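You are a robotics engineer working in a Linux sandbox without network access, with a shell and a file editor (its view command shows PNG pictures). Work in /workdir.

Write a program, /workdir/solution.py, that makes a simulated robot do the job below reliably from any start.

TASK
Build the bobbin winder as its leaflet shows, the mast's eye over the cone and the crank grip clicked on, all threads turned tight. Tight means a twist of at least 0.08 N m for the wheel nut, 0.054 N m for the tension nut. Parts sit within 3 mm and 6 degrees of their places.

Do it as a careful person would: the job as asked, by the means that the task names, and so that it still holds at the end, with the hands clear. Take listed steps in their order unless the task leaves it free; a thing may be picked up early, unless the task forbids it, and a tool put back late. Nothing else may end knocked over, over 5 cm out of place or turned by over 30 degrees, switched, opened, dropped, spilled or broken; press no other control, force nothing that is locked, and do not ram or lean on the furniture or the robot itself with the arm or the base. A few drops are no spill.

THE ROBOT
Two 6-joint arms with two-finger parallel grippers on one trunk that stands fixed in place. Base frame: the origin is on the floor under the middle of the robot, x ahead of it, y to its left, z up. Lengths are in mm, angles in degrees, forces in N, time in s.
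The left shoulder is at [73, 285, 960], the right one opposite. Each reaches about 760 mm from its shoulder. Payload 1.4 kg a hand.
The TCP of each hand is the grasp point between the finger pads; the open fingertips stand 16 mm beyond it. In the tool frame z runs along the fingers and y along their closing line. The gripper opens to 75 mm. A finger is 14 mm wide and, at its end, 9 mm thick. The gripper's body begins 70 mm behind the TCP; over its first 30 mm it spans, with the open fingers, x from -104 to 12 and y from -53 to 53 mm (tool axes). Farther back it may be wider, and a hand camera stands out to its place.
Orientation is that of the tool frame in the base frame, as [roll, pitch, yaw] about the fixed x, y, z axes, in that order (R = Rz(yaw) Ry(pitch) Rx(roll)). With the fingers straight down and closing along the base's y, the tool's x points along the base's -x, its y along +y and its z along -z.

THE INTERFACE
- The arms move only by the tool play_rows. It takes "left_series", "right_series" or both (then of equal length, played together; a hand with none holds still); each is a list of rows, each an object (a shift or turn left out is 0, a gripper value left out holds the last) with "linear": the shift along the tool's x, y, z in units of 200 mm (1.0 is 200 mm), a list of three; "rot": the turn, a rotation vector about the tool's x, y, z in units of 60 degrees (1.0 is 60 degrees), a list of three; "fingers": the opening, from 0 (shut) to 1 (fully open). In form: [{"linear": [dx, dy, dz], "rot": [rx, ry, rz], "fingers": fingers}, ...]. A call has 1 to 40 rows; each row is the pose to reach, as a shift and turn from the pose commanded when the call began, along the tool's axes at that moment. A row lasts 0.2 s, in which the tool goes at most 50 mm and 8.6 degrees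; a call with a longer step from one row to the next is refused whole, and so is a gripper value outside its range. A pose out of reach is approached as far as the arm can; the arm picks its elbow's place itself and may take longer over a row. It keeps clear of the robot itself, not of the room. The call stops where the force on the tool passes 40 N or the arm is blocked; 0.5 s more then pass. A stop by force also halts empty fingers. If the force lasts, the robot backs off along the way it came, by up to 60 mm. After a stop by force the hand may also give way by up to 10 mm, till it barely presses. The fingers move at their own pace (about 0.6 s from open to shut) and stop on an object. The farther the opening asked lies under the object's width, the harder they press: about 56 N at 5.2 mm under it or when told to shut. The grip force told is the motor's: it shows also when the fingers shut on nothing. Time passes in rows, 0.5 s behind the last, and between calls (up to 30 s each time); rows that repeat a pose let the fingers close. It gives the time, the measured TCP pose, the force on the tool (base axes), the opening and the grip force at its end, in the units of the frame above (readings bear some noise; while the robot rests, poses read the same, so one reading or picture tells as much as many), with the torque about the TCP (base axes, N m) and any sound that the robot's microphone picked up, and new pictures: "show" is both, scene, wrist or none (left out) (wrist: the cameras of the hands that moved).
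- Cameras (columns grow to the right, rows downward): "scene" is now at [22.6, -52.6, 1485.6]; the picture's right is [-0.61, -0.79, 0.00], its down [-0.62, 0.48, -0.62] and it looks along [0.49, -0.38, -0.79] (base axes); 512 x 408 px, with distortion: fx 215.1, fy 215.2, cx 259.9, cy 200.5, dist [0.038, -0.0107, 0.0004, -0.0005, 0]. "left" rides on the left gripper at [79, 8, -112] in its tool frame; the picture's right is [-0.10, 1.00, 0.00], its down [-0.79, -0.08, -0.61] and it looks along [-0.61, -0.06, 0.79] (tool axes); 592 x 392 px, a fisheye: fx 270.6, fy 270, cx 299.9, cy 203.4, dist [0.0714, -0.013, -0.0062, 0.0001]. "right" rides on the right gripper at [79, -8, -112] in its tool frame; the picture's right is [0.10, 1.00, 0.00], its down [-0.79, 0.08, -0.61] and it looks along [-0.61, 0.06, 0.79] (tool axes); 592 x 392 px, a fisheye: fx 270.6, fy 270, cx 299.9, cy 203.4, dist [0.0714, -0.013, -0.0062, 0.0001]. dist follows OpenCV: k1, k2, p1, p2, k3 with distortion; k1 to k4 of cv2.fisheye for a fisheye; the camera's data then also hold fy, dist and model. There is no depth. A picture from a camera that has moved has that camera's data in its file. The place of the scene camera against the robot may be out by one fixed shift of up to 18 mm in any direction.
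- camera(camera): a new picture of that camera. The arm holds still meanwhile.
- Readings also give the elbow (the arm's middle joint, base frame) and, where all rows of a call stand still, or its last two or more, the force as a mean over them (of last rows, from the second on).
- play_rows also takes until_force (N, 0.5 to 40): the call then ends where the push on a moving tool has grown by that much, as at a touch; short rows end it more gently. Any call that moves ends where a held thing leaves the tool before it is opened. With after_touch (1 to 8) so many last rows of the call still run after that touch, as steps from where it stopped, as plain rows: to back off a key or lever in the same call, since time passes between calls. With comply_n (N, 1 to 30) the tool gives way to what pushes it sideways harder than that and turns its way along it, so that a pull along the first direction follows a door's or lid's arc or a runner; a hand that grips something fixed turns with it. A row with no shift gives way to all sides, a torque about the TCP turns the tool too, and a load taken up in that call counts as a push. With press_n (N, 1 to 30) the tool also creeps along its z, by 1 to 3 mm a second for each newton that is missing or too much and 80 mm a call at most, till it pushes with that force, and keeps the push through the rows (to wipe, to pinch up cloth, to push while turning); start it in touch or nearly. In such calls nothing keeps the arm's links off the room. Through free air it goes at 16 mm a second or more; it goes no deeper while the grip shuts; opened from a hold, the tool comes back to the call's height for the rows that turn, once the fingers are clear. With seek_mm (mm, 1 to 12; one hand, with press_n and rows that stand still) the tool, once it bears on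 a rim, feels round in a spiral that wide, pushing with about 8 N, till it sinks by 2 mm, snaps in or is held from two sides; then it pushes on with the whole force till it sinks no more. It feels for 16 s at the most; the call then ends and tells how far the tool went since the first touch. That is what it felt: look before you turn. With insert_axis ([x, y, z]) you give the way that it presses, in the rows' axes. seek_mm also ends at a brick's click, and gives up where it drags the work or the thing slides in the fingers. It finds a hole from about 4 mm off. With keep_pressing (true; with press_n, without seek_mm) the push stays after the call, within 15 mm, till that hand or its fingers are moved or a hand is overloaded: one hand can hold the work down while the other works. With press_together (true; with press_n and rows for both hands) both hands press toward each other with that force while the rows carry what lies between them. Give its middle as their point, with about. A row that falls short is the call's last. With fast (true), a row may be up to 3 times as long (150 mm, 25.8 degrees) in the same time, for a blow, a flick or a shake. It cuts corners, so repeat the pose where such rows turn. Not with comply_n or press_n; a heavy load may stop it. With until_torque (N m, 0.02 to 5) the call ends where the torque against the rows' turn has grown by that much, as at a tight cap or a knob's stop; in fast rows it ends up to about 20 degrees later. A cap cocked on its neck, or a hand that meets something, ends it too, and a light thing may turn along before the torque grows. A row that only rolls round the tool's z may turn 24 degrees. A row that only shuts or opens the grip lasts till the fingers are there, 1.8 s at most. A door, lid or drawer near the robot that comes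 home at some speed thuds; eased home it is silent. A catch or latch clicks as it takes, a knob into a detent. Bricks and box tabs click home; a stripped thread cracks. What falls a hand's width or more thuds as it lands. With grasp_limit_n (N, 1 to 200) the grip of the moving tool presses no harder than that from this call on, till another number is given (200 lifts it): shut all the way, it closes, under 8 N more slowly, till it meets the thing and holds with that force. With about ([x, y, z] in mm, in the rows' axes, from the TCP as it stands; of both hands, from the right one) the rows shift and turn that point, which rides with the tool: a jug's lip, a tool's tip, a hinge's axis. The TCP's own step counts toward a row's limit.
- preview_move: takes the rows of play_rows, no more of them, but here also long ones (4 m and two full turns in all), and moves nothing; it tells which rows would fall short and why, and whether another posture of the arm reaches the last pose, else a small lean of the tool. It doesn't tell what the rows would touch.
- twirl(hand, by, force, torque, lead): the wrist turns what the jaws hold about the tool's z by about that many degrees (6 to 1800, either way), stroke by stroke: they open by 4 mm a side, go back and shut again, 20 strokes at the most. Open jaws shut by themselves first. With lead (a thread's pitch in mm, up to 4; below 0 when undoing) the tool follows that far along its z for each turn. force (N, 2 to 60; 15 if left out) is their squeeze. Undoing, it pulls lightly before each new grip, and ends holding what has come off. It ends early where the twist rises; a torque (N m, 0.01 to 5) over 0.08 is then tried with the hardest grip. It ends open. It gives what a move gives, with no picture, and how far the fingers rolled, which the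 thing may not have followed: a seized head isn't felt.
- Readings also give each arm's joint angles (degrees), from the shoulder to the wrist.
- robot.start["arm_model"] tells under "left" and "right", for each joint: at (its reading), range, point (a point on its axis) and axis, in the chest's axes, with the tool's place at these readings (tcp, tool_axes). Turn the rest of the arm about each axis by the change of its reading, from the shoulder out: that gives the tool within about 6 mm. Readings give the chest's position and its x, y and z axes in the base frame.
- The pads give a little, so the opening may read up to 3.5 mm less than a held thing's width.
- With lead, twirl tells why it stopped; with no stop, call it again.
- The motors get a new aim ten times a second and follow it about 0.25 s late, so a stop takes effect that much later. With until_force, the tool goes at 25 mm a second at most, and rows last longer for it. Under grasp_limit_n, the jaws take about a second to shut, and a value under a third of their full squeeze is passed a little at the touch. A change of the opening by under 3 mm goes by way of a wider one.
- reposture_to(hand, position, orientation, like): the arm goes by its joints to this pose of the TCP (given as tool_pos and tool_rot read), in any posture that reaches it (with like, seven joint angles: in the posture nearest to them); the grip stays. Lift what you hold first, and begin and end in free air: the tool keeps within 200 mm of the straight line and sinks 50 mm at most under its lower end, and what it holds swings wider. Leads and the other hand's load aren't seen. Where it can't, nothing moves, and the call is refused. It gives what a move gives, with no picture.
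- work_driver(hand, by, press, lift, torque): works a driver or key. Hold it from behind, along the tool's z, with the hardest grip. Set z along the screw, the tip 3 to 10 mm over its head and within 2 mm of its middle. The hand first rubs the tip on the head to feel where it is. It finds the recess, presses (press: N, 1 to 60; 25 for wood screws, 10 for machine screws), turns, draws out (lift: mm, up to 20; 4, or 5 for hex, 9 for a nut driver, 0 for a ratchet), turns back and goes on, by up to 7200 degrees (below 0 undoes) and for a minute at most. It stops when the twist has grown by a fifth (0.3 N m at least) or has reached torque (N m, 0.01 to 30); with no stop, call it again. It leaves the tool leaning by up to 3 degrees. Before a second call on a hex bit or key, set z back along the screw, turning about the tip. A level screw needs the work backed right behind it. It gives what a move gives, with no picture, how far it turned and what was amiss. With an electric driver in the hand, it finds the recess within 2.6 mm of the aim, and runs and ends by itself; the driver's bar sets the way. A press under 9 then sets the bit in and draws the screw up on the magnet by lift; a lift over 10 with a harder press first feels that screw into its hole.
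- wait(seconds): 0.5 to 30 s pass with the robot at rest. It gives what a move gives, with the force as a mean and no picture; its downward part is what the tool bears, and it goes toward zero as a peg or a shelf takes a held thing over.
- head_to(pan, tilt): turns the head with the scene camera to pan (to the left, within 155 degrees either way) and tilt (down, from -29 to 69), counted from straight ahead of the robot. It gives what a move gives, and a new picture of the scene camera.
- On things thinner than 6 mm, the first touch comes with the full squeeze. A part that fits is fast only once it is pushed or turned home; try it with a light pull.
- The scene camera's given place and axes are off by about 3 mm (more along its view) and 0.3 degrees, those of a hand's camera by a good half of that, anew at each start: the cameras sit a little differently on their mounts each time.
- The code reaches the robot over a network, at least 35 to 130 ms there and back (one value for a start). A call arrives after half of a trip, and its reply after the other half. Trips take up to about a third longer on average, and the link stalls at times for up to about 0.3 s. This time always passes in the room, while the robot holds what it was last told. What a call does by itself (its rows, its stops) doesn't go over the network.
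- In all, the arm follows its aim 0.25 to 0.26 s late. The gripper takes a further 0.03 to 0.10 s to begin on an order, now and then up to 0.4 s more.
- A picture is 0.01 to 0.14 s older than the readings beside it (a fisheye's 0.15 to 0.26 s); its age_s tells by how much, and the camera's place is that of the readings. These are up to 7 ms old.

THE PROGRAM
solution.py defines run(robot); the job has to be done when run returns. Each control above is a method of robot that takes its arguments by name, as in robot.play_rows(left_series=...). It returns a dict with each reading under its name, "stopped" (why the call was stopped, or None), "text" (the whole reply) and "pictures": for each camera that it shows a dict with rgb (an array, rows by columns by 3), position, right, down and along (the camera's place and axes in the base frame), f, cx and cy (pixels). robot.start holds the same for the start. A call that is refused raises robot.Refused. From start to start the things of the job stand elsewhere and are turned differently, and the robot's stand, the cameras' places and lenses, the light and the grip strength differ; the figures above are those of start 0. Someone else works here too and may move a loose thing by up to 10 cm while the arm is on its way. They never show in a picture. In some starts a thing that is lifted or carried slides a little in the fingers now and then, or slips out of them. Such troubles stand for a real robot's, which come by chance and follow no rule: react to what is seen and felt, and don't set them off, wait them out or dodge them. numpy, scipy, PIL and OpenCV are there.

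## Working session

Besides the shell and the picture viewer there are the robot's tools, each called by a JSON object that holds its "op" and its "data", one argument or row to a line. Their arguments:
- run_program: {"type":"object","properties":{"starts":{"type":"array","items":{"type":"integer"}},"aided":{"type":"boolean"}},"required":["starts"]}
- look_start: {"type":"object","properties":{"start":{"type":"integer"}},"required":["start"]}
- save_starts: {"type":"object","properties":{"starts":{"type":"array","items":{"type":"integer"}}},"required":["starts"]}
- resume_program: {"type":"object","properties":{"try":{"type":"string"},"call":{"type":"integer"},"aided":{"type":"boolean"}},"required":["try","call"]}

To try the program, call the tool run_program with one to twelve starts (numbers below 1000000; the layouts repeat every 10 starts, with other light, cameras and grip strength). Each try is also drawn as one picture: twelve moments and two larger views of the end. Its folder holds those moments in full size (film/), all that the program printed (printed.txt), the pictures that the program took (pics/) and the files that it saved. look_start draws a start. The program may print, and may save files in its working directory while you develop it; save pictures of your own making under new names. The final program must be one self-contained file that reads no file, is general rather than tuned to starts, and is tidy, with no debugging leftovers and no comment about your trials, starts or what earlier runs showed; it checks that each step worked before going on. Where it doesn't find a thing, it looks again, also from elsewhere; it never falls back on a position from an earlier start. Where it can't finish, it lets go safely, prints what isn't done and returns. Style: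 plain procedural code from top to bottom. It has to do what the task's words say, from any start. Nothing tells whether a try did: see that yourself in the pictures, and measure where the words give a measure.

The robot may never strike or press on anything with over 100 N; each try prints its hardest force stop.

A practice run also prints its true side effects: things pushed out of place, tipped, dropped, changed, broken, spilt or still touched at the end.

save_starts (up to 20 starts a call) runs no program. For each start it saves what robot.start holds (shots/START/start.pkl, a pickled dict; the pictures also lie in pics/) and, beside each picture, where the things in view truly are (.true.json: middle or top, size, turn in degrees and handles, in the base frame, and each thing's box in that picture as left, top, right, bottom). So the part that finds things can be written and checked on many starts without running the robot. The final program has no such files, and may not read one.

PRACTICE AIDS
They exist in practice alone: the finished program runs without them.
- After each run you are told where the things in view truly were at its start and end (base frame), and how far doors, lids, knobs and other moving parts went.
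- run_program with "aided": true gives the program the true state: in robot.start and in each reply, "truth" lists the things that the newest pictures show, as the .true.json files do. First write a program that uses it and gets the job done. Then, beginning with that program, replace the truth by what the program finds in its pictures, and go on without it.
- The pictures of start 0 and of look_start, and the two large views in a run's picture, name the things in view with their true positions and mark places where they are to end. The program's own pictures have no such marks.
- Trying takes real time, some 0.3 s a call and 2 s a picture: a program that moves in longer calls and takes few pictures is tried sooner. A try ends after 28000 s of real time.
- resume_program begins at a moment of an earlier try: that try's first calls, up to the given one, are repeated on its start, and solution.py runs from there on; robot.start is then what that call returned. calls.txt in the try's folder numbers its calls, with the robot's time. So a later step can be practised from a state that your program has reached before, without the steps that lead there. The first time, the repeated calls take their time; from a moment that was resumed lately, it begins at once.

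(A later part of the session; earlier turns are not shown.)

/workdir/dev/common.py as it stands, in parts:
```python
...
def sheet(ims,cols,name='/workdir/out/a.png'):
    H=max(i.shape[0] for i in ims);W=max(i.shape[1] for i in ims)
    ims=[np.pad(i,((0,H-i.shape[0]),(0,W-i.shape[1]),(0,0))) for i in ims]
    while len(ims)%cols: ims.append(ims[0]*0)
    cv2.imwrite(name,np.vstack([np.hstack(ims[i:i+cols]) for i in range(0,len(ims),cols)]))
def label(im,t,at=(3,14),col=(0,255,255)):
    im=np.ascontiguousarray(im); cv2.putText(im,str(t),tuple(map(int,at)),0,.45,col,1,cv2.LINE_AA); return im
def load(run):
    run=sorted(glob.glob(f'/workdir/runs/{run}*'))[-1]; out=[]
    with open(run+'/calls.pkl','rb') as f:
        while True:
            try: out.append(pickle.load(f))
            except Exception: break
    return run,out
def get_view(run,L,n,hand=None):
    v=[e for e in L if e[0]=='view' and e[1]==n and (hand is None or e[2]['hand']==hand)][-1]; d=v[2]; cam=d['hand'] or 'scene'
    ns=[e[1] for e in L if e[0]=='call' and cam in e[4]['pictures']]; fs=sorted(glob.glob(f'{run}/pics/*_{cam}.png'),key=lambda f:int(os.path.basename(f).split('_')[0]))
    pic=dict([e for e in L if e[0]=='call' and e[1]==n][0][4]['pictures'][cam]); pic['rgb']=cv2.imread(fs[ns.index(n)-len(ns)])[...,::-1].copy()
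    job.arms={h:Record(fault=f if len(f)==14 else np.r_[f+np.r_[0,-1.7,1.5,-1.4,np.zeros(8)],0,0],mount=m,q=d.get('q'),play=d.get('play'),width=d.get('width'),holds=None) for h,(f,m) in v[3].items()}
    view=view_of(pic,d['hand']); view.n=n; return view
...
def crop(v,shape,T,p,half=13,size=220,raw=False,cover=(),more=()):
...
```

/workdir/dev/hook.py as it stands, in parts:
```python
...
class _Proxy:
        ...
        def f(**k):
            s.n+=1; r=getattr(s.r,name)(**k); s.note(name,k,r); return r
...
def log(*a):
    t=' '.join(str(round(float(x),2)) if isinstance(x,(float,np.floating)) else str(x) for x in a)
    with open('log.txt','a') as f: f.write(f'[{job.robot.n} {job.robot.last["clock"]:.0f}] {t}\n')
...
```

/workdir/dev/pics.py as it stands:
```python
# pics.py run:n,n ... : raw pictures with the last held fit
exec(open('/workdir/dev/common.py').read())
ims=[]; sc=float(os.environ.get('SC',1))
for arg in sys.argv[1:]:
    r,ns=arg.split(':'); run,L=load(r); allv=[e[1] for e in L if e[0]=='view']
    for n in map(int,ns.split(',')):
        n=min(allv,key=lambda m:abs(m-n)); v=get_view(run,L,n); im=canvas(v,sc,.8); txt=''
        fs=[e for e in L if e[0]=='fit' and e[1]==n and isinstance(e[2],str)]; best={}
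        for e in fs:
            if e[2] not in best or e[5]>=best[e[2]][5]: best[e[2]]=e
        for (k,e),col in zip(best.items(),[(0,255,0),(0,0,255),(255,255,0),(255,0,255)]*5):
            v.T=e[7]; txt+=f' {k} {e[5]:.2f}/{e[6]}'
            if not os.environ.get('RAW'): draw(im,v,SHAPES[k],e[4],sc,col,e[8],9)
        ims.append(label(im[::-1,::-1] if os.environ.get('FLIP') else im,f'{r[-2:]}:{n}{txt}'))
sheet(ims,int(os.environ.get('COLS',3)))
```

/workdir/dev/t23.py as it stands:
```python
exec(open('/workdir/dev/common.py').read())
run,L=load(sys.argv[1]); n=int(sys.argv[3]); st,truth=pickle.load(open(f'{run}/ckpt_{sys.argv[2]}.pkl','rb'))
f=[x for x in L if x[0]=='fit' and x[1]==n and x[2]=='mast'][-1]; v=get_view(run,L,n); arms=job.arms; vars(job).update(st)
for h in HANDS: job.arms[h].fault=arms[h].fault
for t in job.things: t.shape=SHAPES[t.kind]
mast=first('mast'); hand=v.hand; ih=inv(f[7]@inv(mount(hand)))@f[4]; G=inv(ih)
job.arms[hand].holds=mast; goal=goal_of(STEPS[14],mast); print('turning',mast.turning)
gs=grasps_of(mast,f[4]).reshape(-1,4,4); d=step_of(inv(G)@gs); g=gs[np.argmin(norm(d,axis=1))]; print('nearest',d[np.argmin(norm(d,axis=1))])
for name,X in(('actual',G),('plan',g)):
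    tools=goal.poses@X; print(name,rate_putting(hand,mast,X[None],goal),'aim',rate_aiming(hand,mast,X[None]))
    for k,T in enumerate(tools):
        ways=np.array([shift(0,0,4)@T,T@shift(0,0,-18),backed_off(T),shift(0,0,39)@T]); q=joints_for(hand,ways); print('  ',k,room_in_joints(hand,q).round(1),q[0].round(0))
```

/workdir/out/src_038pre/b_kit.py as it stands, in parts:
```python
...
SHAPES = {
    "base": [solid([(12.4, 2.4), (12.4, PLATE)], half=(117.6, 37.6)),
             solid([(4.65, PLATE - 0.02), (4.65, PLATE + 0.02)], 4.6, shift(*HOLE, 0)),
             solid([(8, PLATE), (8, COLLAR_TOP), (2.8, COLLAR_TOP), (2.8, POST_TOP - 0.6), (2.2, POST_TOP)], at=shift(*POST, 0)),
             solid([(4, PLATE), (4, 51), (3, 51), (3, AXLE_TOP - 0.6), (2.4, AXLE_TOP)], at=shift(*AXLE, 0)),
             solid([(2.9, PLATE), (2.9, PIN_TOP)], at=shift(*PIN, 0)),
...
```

```bash
cd /workdir; sed -i 's/^job.arms\[hand\].holds=mast; goal=goal_of(STEPS\[14\],mast);/goal=goal_of(STEPS[14],mast); job.arms[hand].holds=mast; mast.in_hand=ih;/' dev/t23.py; python dev/t23.py 037_start176 660 728; grep -A200 "STEP rod 0" runs/037_start179/log.txt | grep -E "PRINT|STEP|work|pick|near|seated|laid" | head -70;  RAW=1 SC=0.9 COLS=3 python dev/pics.py 037_start179:574,577,579,581,588,591
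```

```text
turning [ 0.   36.85 29.82 31.41]
nearest [ 0.07  0.03  0.35 -3.85  0.05  7.6 ]
actual [[47.71   inf   inf   inf]] aim [18.2]
   0 [ 8.5  4.2 -0.6  8.7] [-27.  41. 102.  51.  58. 106.]
   1 [-60.2 -60.4 -60.5 -60.2] [ -9.  90.  14. 137.   8. 175.]
   2 [-29.4 -31.3 -33.3 -29.4] [  13.   61.   68.   94.  -48. -141.]
   3 [ 3.7  0.5 -2.3  5.2] [  2.  19. 158. -54. -18. -10.]
plan [[  25.8      inf     inf 6218.41]] aim [9.28]
   0 [11.4  7.   2.  11.6] [-26.  40. 104.  49.  59. 103.]
   1 [-59.8 -59.9 -60.1 -59.8] [ -9.  90.  14. 137.   8. 175.]
   2 [-28.7 -30.6 -32.8 -28.7] [  12.   60.   71.   92.  -48. -140.]
   3 [ 5.6  2.3 -0.6  7. ] [  1.  20. 156. -53. -17. -10.]
[552 1124] STEP rod 0
[564 1140]  pick rod left tilt 48 at [ 5.  3. 67.]
[567 1149]   see rod pick 0.65 0.55 [ 0.2 -0.4 -0.4]
[569 1153]   see rod pick 0.59 0.66 [ 1.3  0.5 -0.1]
[574 1161]  picked w 3.8 sc 0.56 slip [-0.2 -0.3 -0.   0.8 -0.2 -0.6] err [1.2 1.3 1.1 8. ]
[574 1161]  work yaw 0.0 stroke 0.0 tilt 40
[577 1164]   near [-1.3 -0.2 14.8] true [-2.6 -0.7 12.5  0. ] slip [-1.1 -1.1  1.6] sc 0.55 0.83
[579 1167]   near [1.7 0.6 3. ] true [-1.9 -1.4  3.5  0. ] slip [ 0.4 -0.6 -0.3] sc 0.53 0.64
[588 1193]   near [ 2.2 -1.3 13.2] true [-4.  -3.5 12.5  1. ] slip [ 0.5 -0.7 -0.3] sc 0.55 0.8
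[598 1222]   near [ 0.5 -1.1 15.8] true [-4.7 -2.8 15.5  0. ] slip [ 0.5 -0.7 -0.3] sc 0.49 0.8
[608 1250]   near [ 0.3 -1.  15.8] true [-4.7 -2.8 13.5  1. ] slip [-1.3 -1.5  1.7] sc 0.49 0.85
[618 1278]   near [ 0.2 -2.  14.7] true [-1.9 -2.8 12.5  1. ] slip [-1.2 -1.6  1.6] sc 0.53 0.79
[628 1307]   near [ 1.5 -2.2 14.2] true [-3.3 -4.2 11.5  1. ] slip [-1.1 -1.3  1.7] sc 0.58 0.78
[638 1335]   near [ 0.2 -1.2 13.4] true [-3.3 -1.4 11.5  1. ] slip [-0.8 -1.4  1.5] sc 0.53 0.78
[648 1364]   near [ 0.1 -2.3 16.3] true [-6.1 -4.2 13.5  1. ] slip [-1.1 -1.   1.5] sc 0.53 0.84
[650 1366] PRINT Trying the rod again: the rod didn't go on
[653 1370] STEP rod 1
[653 1370]  work yaw 0.0 stroke 0.0 tilt 40
[656 1374]   near [ 2.7  0.6 12.4] true [-1.9 -1.4 13.5  0. ] slip [ 0.5 -0.3 -0.5] sc 0.51 0.8
[658 1377]   near [-0.2  2.2  3.3] true [-4.   0.8  4.5  0. ] slip [ 0.3 -0.3 -0.2] sc 0.58 0.65
[667 1403]   near [ 1.  -0.  13.5] true [-4.  -2.1 13.5  0. ] slip [ 0.3 -0.4 -0.2] sc 0.52 0.82
[677 1432]   near [ 0.8  0.5 12.6] true [-4.7 -1.4 12.5  0. ] slip [ 0.2 -0.5 -0.2] sc 0.5 0.84
[687 1460]   near [ 1.6 -0.7 12.6] true [-3.3 -2.8 12.5  0. ] slip [ 0.5 -0.3 -0.3] sc 0.52 0.8
[697 1489]   near [-0.2 -2.9 14.8] true [-3.3 -4.2 12.5  0. ] slip [-1.2 -1.1  1.7] sc 0.55 0.83
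[707 1517]   near [ 2.   0.  13.6] true [-4.7 -2.8 12.5  1. ] slip [ 0.2 -0.5 -0.2] sc 0.49 0.84
[717 1546]   near [-0.3 -1.3 14.8] true [-3.3 -2.8 12.5  0. ] slip [-0.9 -0.9  1.3] sc 0.51 0.8
[727 1575]   near [ 1.6 -1.1 15. ] true [-5.4 -3.5 14.5  0. ] slip [ 0.4 -0.4 -0.3] sc 0.52 0.8
[729 1577] PRINT Trying the rod again: the rod didn't go on
[732 1581] STEP rod 2
[732 1581]  work yaw 20.0 stroke 0.0 tilt 40
[735 1586]   near [ 1.9  0.3 12.7] true [-1.2 -2.1 13.5  0. ] slip [ 0.1 -0.3 -0.2] sc 0.58 0.76
[737 1589]   near [-2.2  0.3  7.5] true [-3.3 -1.4  6.5  0. ] slip [-1.  -0.9  1.5] sc 0.64 0.78
[751 1623]  seated True 2 seen [ 0.1  0.1 -0.4] true [ 0.2 -0.7 -0.5  0. ]
[751 1623] STEP seat 0
[754 1629]  pick seat left tilt 40 at [-1.  6. 27.]
[757 1632]   see seat pick 0.78 0.58 [ 1.  -0.9  0.9]
[760 1638]   see seat pick 0.77 0.36 [0.6 0.8 0.2]
[763 1641]  picked w 19.3 sc 0.66 slip [ 0.7  0.3  0.  -0.2  0.3 -0. ] err [ 0.6  0.1 -0.2  0. ]
[763 1641]  work yaw -60.0 stroke 0.0 tilt 41
[766 1646]   near [-1.8  0.5 35.4] true [-1.2  0.2 35.4  0. ] slip [-0.2  0.3 -0. ] sc 0.65 0.79
[768 1649]   near [-0.4  0.1  8. ] true [0.2 0.2 8.4 0. ] slip [-0.1  0.5 -0. ] sc 0.66 0.7
[782 1670]  seated True 1 seen [-0.3  0.2 -0. ] true [-0.5  0.1  0.   0. ]
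[782 1670] STEP cone 0
[785 1679]  pick cone left tilt 45 at [-0.  6. 78.]
[788 1682]   see cone pick 0.78 0.72 [ 1.2 -0.4  1.2]
[791 1688]   see cone pick 0.73 0.76 [0.8 2.9 0.4]
[794 1691]  picked w 29.9 sc 0.69 slip [ 0.2 -1.1  0.   1.2  1.1  1. ] err [-0.2  0.4 -0.9  1. ]
[794 1691]  work yaw -60.0 stroke 0.0 tilt 45
[797 1696]   near [-0.8  0.3 15. ] true [-1.2  0.8 14.5  0. ] slip [1.1 0.9 1. ] sc 0.7 0.81
[811 1712]  seated True 1 seen [-0.7  0.3  0.3] true [0.2 0.8 0.5 0. ]
[811 1712] STEP mast 0
[820 1727]  pick mast right tilt 64 at [-66. -44. 155.]
[825 1749]   see mast pick 0.62 0.64 [-0.3  3.  -0. ]
[829 1757]   see mast pick 0.54 0.5 [-0.2 -0.7  0.2]
[832 1760]  picked w 2.4 sc 0.46 slip [-0.2 -0.   0.9 -0.2  0.3  0.6] err [ -2.5   4.1  -5.4 123. ]
[833 1764] PRINT Trying the mast again: no free way for the right arm
[838 1776] STEP mast 1
[838 1776] PRINT Trying the mast again: the mast can't be brought to its place in this grasp
[851 1804]  laid mast [540.  -7. 746.] err [ 10.3  -2.6 -14.6  92. ]
[856 1817] STEP mast 2
[865 1833]  pick mast right tilt 12 at [-6.  7. 80.]
[870 1866]   see mast pick 0.58 0.93 [-0.8  0.   0. ]
[872 1869]   see mast pick 0.54 0.91 [0.  0.1 0.4]
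[877 1877]  picked w 2.3 sc 0.49 slip [-0.   0.7 -0.2 -0.5  0.4 -0. ] err [-1.   0.2  0.1 92. ]
[885 1896]  laid mast [ 514. -200.  746.] err [-1.1 -1.3  0.7 92. ]
[894 1910]  pick mast right tilt -21 at [-5.  7. 82.]
```

View /workdir/out/a.png

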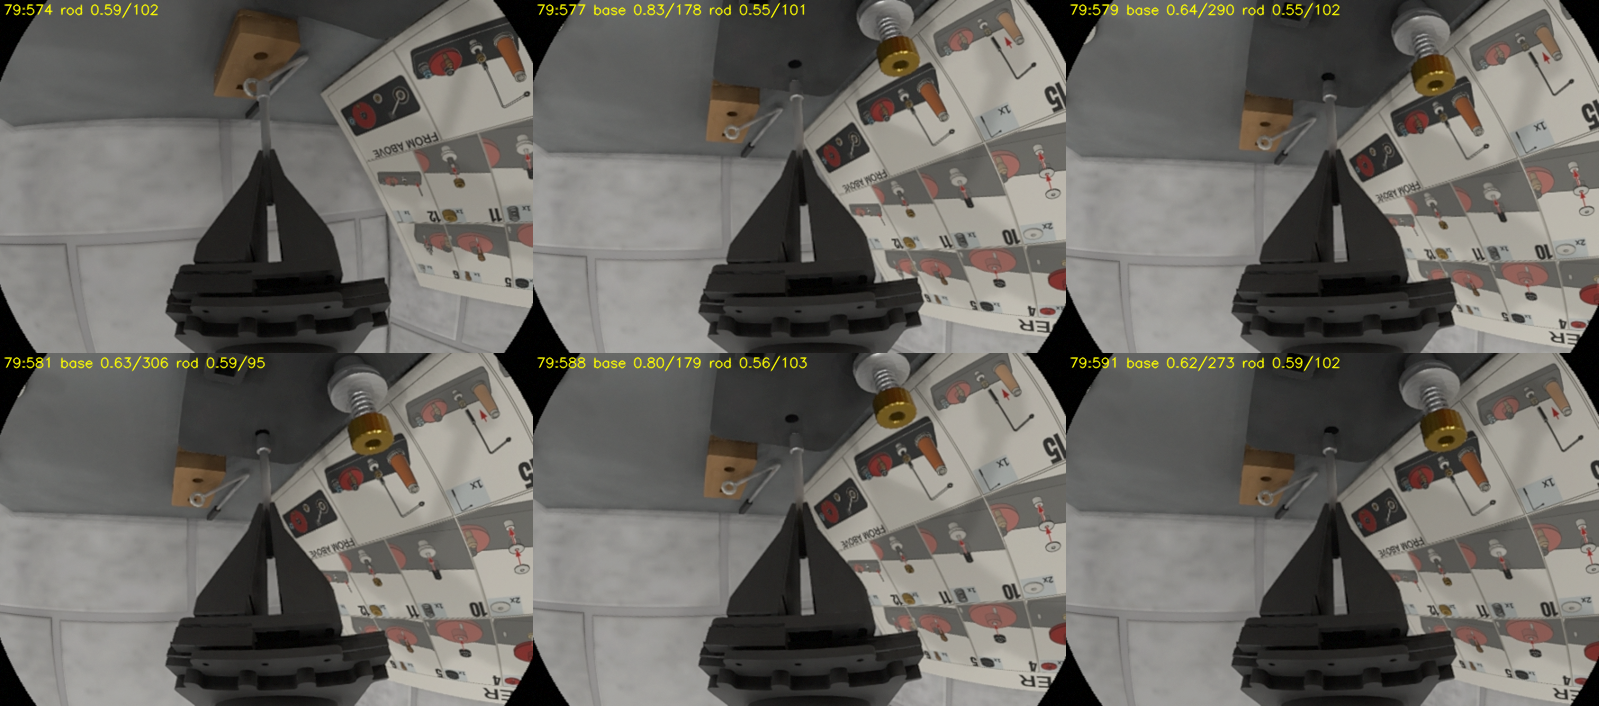

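```bash
cd /workdir; cat dev/pics.py; cat src/b_kit.py; cat dev/common.py
```

```text
# pics.py run:n,n ... : raw pictures with the last held fit
exec(open('/workdir/dev/common.py').read())
ims=[]; sc=float(os.environ.get('SC',1))
for arg in sys.argv[1:]:
    r,ns=arg.split(':'); run,L=load(r); allv=[e[1] for e in L if e[0]=='view']
    for n in map(int,ns.split(',')):
        n=min(allv,key=lambda m:abs(m-n)); v=get_view(run,L,n); im=canvas(v,sc,.8); txt=''
        fs=[e for e in L if e[0]=='fit' and e[1]==n and isinstance(e[2],str)]; best={}
        for e in fs:
            if e[2] not in best or e[5]>=best[e[2]][5]: best[e[2]]=e
        for (k,e),col in zip(best.items(),[(0,255,0),(0,0,255),(255,255,0),(255,0,255)]*5):
            v.T=e[7]; txt+=f' {k} {e[5]:.2f}/{e[6]}'
            if not os.environ.get('RAW'): draw(im,v,SHAPES[k],e[4],sc,col,e[8],9)
        ims.append(label(im[::-1,::-1] if os.environ.get('FLIP') else im,f'{r[-2:]}:{n}{txt}'))
sheet(ims,int(os.environ.get('COLS',3)))

# ------------------------------------------------------------------ the kit

# Places on the winder's base, in its own frame.
PLATE = 20.0
AXLE, PIN, POST, HOLE, SOCKET = (52.0, 0.0), (108.2, 0.0), (-25.0, -25.0), (-95.0, -5.0), (-40.0, 33.0)
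AXLE_TOP, PIN_TOP, POST_TOP, COLLAR_TOP, SOCKET_TOP = 57.0, 33.0, 64.2, 31.8, 30.0
CRANK, CRANK_TOP = (32.0, 0.0), 23.1       # the crank pin, on the wheel
MAST_FOOT, MAST_TOP, MAST_EYE = 44.0, 155.5, np.subtract(HOLE, SOCKET)
STAND = 13.0        # the height of the board's stands


def ring(radius, height, bore):
    return [solid([(radius, 0.7), (radius, height)], bore)]


SHAPES = {
    "base": [solid([(12.4, 2.4), (12.4, PLATE)], half=(117.6, 37.6)),
             solid([(4.65, PLATE - 0.02), (4.65, PLATE + 0.02)], 4.6, shift(*HOLE, 0)),
             solid([(8, PLATE), (8, COLLAR_TOP), (2.8, COLLAR_TOP), (2.8, POST_TOP - 0.6), (2.2, POST_TOP)], at=shift(*POST, 0)),
             solid([(4, PLATE), (4, 51), (3, 51), (3, AXLE_TOP - 0.6), (2.4, AXLE_TOP)], at=shift(*AXLE, 0)),
             solid([(2.9, PLATE), (2.9, PIN_TOP)], at=shift(*PIN, 0)),
             solid([(2, PLATE), (2, SOCKET_TOP)], at=shift(*SOCKET, 0), half=(6.7, 6.7)),
             solid([(0.2, SOCKET_TOP - 0.02), (0.2, SOCKET_TOP + 0.02)], 0.1, shift(*SOCKET, 0), half=(4.4, 4.4))],
    "board": [solid([(0.1, 0.5), (0.1, 6)], half=(90, 25))] + [box((x - 6, -6, 6), (x + 6, 6, STAND)) for x in (-60, 0, 60)],
    "block": [solid([(0.1, 0.5), (0.1, 22)], half=(46, 22))],
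    "washer": ring(10.7, 5, 4.5),
    "wheel": [solid([(41.7, 1), (41.7, 9.9), (12.9, 9.9), (12.9, 26)], 4.2),
              solid([(2.45, 9.9), (2.45, CRANK_TOP)], at=shift(*CRANK, 0))],
    "wheel nut": ring(10.9, 11, 3.3),
    "crank grip": [solid([(5.9, 0.4), (5.9, 12), (8.3, 21.9), (8.4, 29.8), (4.9, 34)])],
    "spindle": [solid([(12.5, 0), (12.5, 2.5), (8.9, 2.5), (8.9, 22.4), (2.7, 22.4), (2.7, 37)])],
    "tyre": ring(13.5, 9, 9.5),
    "bobbin": [solid([(10.1, 0.7), (10.1, 1.4), (4.5, 1.4), (4.5, 11.3), (10.1, 11.3), (10.1, 12)], 3.1)],
    "disc": [solid([(6, 0), (13.2, 2.8), (13.2, 3.7), (6, 5)], 3.1)],
    "spring": ring(5.4, 16, 4.0),
    "tension nut": ring(8.7, 10, 3.5),
    "rod": [solid([(4.4, 0), (4.4, 13), (3, 13), (3, 85)])],
    "seat": [solid([(22.9, 0.6), (22.9, 3.1), (11.3, 3.1), (9.5, 28)], 3.2)],
    "cone": [solid([(20.1, 0), (18.3, 5.5), (17.45, 30), (15.2, 60), (13.5, 83.7), (12.35, 86.2), (12.35, 95)], 8.2)],
    "mast": [box((-4, -4, 0), (4, 4, MAST_FOOT)), bar((0, 0, MAST_FOOT), (0, 0, MAST_TOP), 2),
             bar((0, 0, MAST_TOP), (*0.9 * MAST_EYE, MAST_TOP), 2), solid([(7, -1.6), (7, 1.6)], 3.8, shift(*MAST_EYE, MAST_TOP))],
}

# The cone's orange thread, and the white collar that hides some of it.
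WINDING = [solid([(17.95, 5.85), (17.35, 30), (15, 60), (13.3, 83.7), (12.25, 86.2)]), solid([(12.25, 86), (12.25, 95)], shows=False)]

# Colours, as logarithms: how much lighter (0 for any lightness), redder and yellower than the table.
WOOD, BRASS, STEEL, BLACK = (0, 0.29, 0.37), (0, 0.25, 0.84), (0.25, 0, 0), (-0.65, 0, 0)
LOOKS = {"board": WOOD, "block": WOOD, "washer": BRASS, "wheel": (0, 1.02, 0.07), "wheel nut": BLACK, "crank grip": WOOD,
         "spindle": STEEL, "tyre": BLACK, "bobbin": (0, -0.26, -0.12), "disc": (0.4, 0.02, 0.01), "spring": STEEL,
         "tension nut": BRASS, "rod": (0, 0.05, 0.03), "seat": (0.4, 0.01, 0.05), "cone": (0, 0.62, 0.81), "mast": (0, 0, 0)}


WEIGHTS = {"wheel": 0.6, "spindle": 0.5, "mast": 0.35, "rod": 0.2, "cone": 0.25}      # N; the other parts weigh little


def placed(shape, T):
    return [Record(**{**vars(s), "T": T @ s.T}) for s in shape]


def step(kind, host, at, mouth, rest, top=None, twist=0.0):
    """A step of the leaflet: on its host, the part enters at the height mouth and comes to rest; top is the host's highest point there."""
    return Record(kind=kind, host=host, at=at, mouth=mouth, rest=rest, top=top or mouth, twist=twist)


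STEPS = [step("washer", "base", AXLE, AXLE_TOP, PLATE),
         step("wheel", "base", AXLE, AXLE_TOP, 25.0),
         step("wheel nut", "base", AXLE, AXLE_TOP, 51.0, twist=0.08),
         step("crank grip", "wheel", CRANK, CRANK_TOP, 10.0),
         step("spindle", "base", PIN, PIN_TOP, PLATE),
         step("tyre", "spindle", (0, 0), 22.4, 4.0, top=37.0),
         step("bobbin", "spindle", (0, 0), 37.0, 22.4),
         step("disc", "base", POST, POST_TOP, 32.0),
         step("disc", "base", POST, POST_TOP, 37.0),
         step("spring", "base", POST, POST_TOP, 42.0),
         step("tension nut", "base", POST, POST_TOP, 58.0, twist=0.054),
         step("rod", "base", HOLE, PLATE, 6.0),
         step("seat", "rod", (0, 0), 85.0, 14.0),
         step("cone", "rod", (0, 0), 85.0, 18.0),
         step("mast", "base", SOCKET, SOCKET_TOP, 6.0)]
import sys,glob,pickle,time,os
for f in sorted(glob.glob('/workdir/src/*.py')): exec(compile(open(f).read(),f,'exec'),globals())
np.set_printoptions(precision=2,suppress=True,linewidth=200)
def canvas(view,sc=2,g=.7):
    im=cv2.resize(view.rgb[...,::-1],None,fx=sc,fy=sc,interpolation=cv2.INTER_CUBIC); return (255*(im/255.)**g).astype(np.uint8)
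def dots(im,uv,sc,col=(0,255,0),r=12):
    for p in np.reshape(uv,(-1,2)):
        if abs(p).max()<2000: cv2.circle(im,tuple(np.round(((p+.5)*sc-.5)*16).astype(int)),r,col,-1,cv2.LINE_AA,4)
def draw(im,view,shape,T,sc,col=(0,255,0),cover=(),r=12): dots(im,visible_edges(view,shape,T,cover)[1],sc,col,r)
def sheet(ims,cols,name='/workdir/out/a.png'):
    H=max(i.shape[0] for i in ims);W=max(i.shape[1] for i in ims)
    ims=[np.pad(i,((0,H-i.shape[0]),(0,W-i.shape[1]),(0,0))) for i in ims]
    while len(ims)%cols: ims.append(ims[0]*0)
    cv2.imwrite(name,np.vstack([np.hstack(ims[i:i+cols]) for i in range(0,len(ims),cols)]))
def label(im,t,at=(3,14),col=(0,255,255)):
    im=np.ascontiguousarray(im); cv2.putText(im,str(t),tuple(map(int,at)),0,.45,col,1,cv2.LINE_AA); return im
def load(run):
    run=sorted(glob.glob(f'/workdir/runs/{run}*'))[-1]; out=[]
    with open(run+'/calls.pkl','rb') as f:
        while True:
            try: out.append(pickle.load(f))
            except Exception: break
    return run,out
def get_view(run,L,n,hand=None):
    v=[e for e in L if e[0]=='view' and e[1]==n and (hand is None or e[2]['hand']==hand)][-1]; d=v[2]; cam=d['hand'] or 'scene'
    ns=[e[1] for e in L if e[0]=='call' and cam in e[4]['pictures']]; fs=sorted(glob.glob(f'{run}/pics/*_{cam}.png'),key=lambda f:int(os.path.basename(f).split('_')[0]))
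    pic=dict([e for e in L if e[0]=='call' and e[1]==n][0][4]['pictures'][cam]); pic['rgb']=cv2.imread(fs[ns.index(n)-len(ns)])[...,::-1].copy()
    job.arms={h:Record(fault=f if len(f)==14 else np.r_[f+np.r_[0,-1.7,1.5,-1.4,np.zeros(8)],0,0],mount=m,q=d.get('q'),play=d.get('play'),width=d.get('width'),holds=None) for h,(f,m) in v[3].items()}
    view=view_of(pic,d['hand']); view.n=n; return view
def reading(r,h): return pose(Rotation.from_euler('xyz',r[h+'_tool_rot'],degrees=True).as_matrix(),r[h+'_tool_pos'])
def crop(v,shape,T,p,half=13,size=220,raw=False,cover=(),more=()):
    c=pixels(v,apply(T,p)); d=norm(apply(T,p)-v.T[:3,3]); hp=half*270/d; sc=size/2/hp
    M=np.array([[sc,0,size/2-sc*c[0]],[0,sc,size/2-sc*c[1]]]); im=cv2.warpAffine(v.rgb[...,::-1],M,(size,size),flags=cv2.INTER_CUBIC).astype(float)
    lo,hi=np.percentile(im,[1,98]); im=(255*np.clip((im-lo*.6)/(hi-lo*.6+1),0,1)**.8).astype(np.uint8)
    if not raw:
        for (sh,TT,cv),col in zip([(shape,T,cover)]+list(more),[(0,0,255),(0,255,0),(255,255,0),(255,0,255)]*9):
            for u in visible_edges(v,sh,TT,cv)[1]:
                if abs(M@np.r_[u,1]).max()<2000: cv2.circle(im,tuple(np.round((M@np.r_[u,1])*16).astype(int)),13,col,-1,cv2.LINE_AA,4)
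    return im[::-1,::-1].copy()
def dimfit(make,P,free,items,spread,iters=4,prior=1.5):
    """items: records with view,T,cover. Gauss-Newton on the shape's numbers with poses free."""
    from scipy.spatial import cKDTree
    P=dict(P); P0=dict(P)
    for it in range(iters):
        H=np.eye(len(free))/prior**2; g=np.array([(P0[k]-P[k])/prior**2 for k in free]); sc=[]
        for m in items:
            v=m.view; T0=getattr(m,'T0',m.T); f=fit_edges(v,lambda at:visible_edges(v,make(P),at,m.cover),m.T,spread,(3,2,2),T0); m.T=f.T; m.score=f.score; sc.append(f.score)
            E,uv,nn=visible_edges(v,make(P),m.T,m.cover)
            if len(E)<10: continue
            reach=3 if it<iters-2 else 2
            off,con=nearest_edges(v.rgb.astype(np.float32),uv,nn,reach); w=np.clip(con/.06,0,1)**2/(1+(off/(.3*reach+.2))**2)**2*E[:,9]
            moved=project(v,apply(inv(v.T)@m.T,E[:,:3]+.05*np.eye(3)[:,None])); sl=np.sum((moved-uv)*nn,-1).T/.05
            Jp=np.column_stack([np.radians(np.cross(E[:,:3],sl)),sl]); Jd=[]
            for k in free:
                E2=outline(v,make({**P,k:P[k]+.05}),m.T); d,i=cKDTree(np.c_[E2[:,:3],E2[:,6:9]*2]).query(np.c_[E[:,:3],E[:,6:9]*2]); dd=E2[i,:3]-E[:,:3]; dd-=np.sum(dd*E[:,3:6],1,keepdims=True)*E[:,3:6]
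                Jd.append(np.where(norm(dd,axis=1)<.08,np.sum(dd*sl,1)/.05,0))
            Jd=np.array(Jd).T; A=Jp.T@(Jp*w[:,None])+np.diag(1/np.square(spread)); B=Jp.T@(Jd*w[:,None])
            H+=Jd.T@(Jd*w[:,None])-B.T@np.linalg.solve(A,B); g+=Jd.T@(w*off)-B.T@np.linalg.solve(A,Jp.T@(w*off)-step_of(inv(T0)@m.T)/np.square(spread))
        st=np.linalg.solve(H,g)
        for k,s in zip(free,st): P[k]+=float(np.clip(1.3*s,-1,1))
    print('score',np.round(np.mean(sc),3),len(items),{k:(round(P[k],2),round(float(s),2)) for k,s in zip(free,np.sqrt(np.diag(inv(H))))})
    return P
def plot(series,W=330,H=330,title=''):
    im=np.full((H,W,3),255,np.uint8); P=np.vstack([np.c_[x,y] for x,y in series]); lo,hi=P.min(0),P.max(0); hi=np.maximum(hi,lo+1e-6)
    f=lambda p:np.c_[20+(p[:,0]-lo[0])/(hi[0]-lo[0])*(W-30),H-20-(p[:,1]-lo[1])/(hi[1]-lo[1])*(H-40)].astype(np.int32)
    for v in (0,):
        cv2.polylines(im,[f(np.array([[lo[0],v],[hi[0],v]])),f(np.array([[v,lo[1]],[v,hi[1]]]))],False,(200,200,200))
    for (x,y),c in zip(series,[(200,0,0),(0,0,200),(0,150,0),(150,0,150),(0,130,200)]*5):
        u=f(np.c_[x,y]); cv2.polylines(im,[u],False,c,1,cv2.LINE_AA)
        for p in u: cv2.circle(im,tuple(map(int,p)),2,c,-1)
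    return label(im,f'{title} x {lo[0]:.1f}..{hi[0]:.1f} y {lo[1]:.2f}..{hi[1]:.2f}',col=(0,0,0))
```

```bash
cd /workdir; cat > dev/t24.py <<'E'
exec(open('/workdir/dev/common.py').read())
ims=[]
for arg in sys.argv[1:]:
    r,ns=arg.split(':'); run,L=load(r)
    for n in map(int,ns.split(',')):
        v=get_view(run,L,n); f=[e for e in L if e[0]=='fit' and e[1]==n and e[2]=='rod'][-1]; v.T=f[7]
        b=[e for e in L if e[0]=='fit' and e[1]==n and e[2]=='base']
        for raw in (1,0):
            ims.append(label(crop(v,SHAPES['rod'],f[4],(0,0,12),24,380,raw),f'{n} {f[5]:.2f}'))
sheet(ims,4)
E
python dev/t24.py 037_start179:577,579,581,588,591,737 && echo ok
```

```text
ok
```

View /workdir/out/a.png

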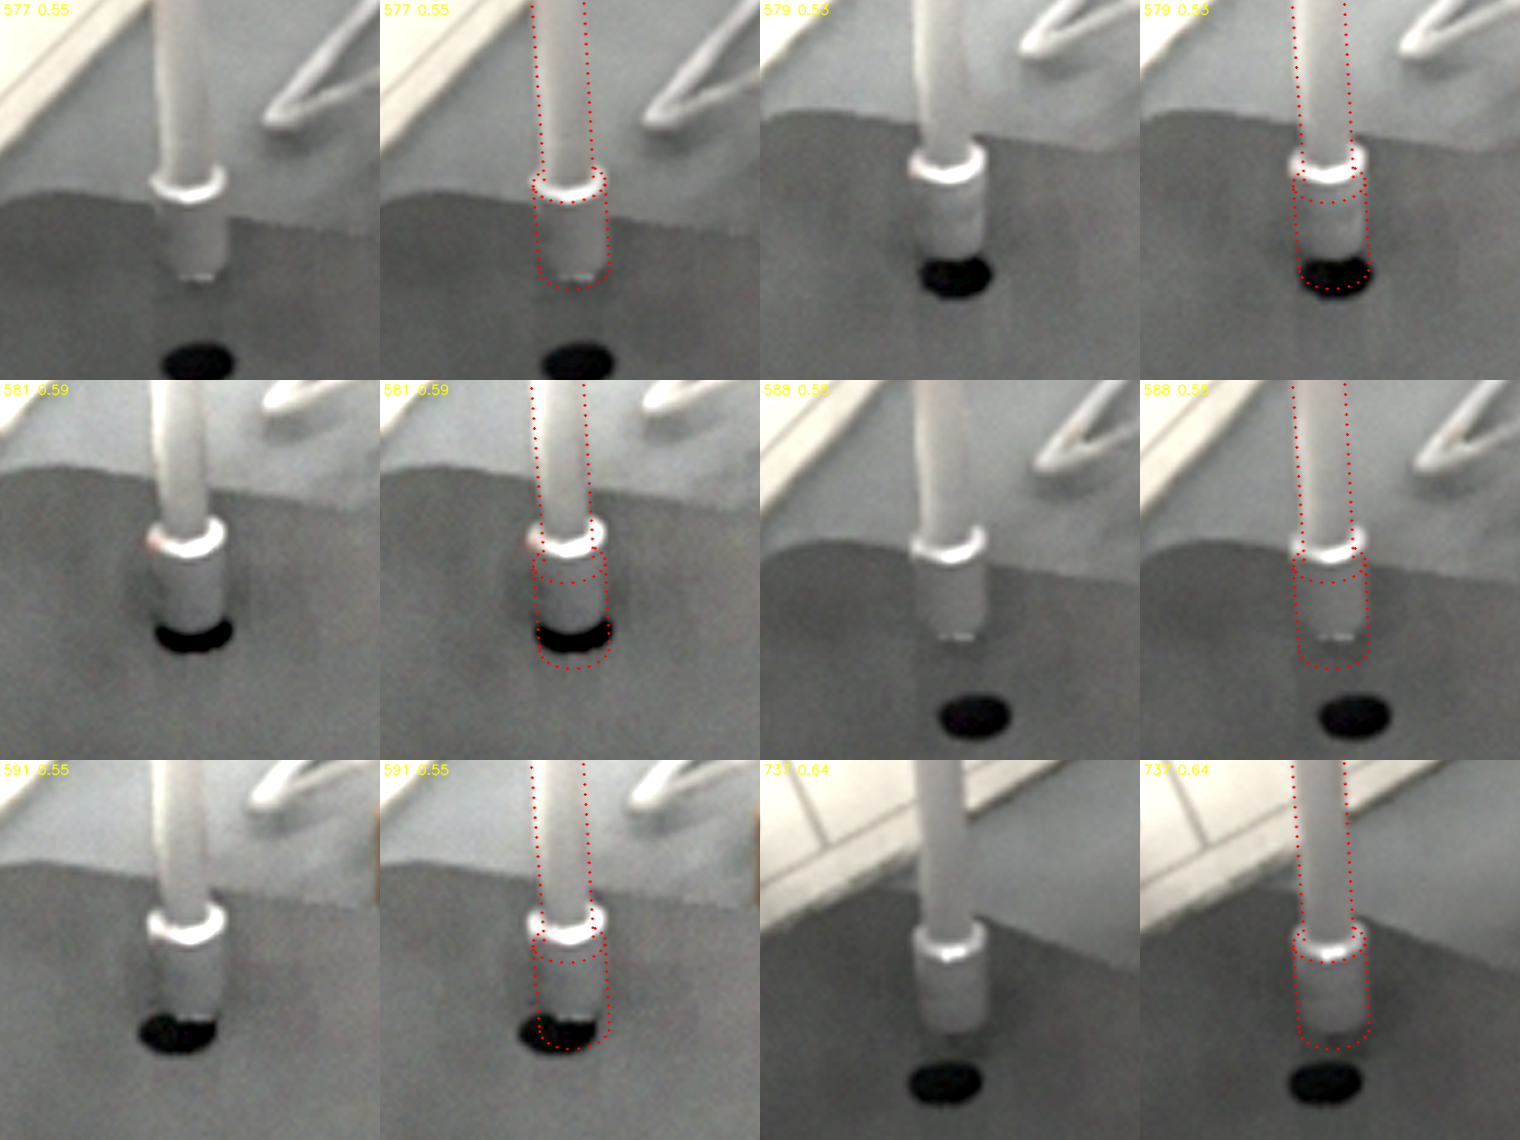

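```bash
cd /workdir; cat > dev/t25.py <<'E'
exec(open('/workdir/dev/common.py').read())
import re
items=[];ims=[]
for run in sorted(glob.glob('/workdir/runs/03[57]_start*')):
    txt=open(run+'/log.txt').read()
    if 'STEP rod 0' not in txt: continue
    seg=txt[txt.index('STEP rod 0'):]; seg=seg[:seg.index('STEP seat')] if 'STEP seat' in seg else seg
    ns=[int(m) for m in re.findall(r'\[(\d+) \d+\]   near',seg)][:2]
    run,L=load(os.path.basename(run))
    for n in ns:
        v=get_view(run,L,n); f=[e for e in L if e[0]=='fit' and e[1]==n and e[2]=='rod'][-1]; v.T=f[7]
        items.append(Record(view=v,T=f[4],cover=[],name=run[-3:]+':'+str(n),score=f[5]))
pickle.dump(items,open('/workdir/out/rods.pkl','wb'))
for m in items:
    ims.append(label(crop(m.view,SHAPES['rod'],m.T,(0,0,8),15,190,False),f'{m.name} {m.score:.2f}'))
sheet(ims,8)
E
python dev/t25.py && echo ok
```

```text
ok
```

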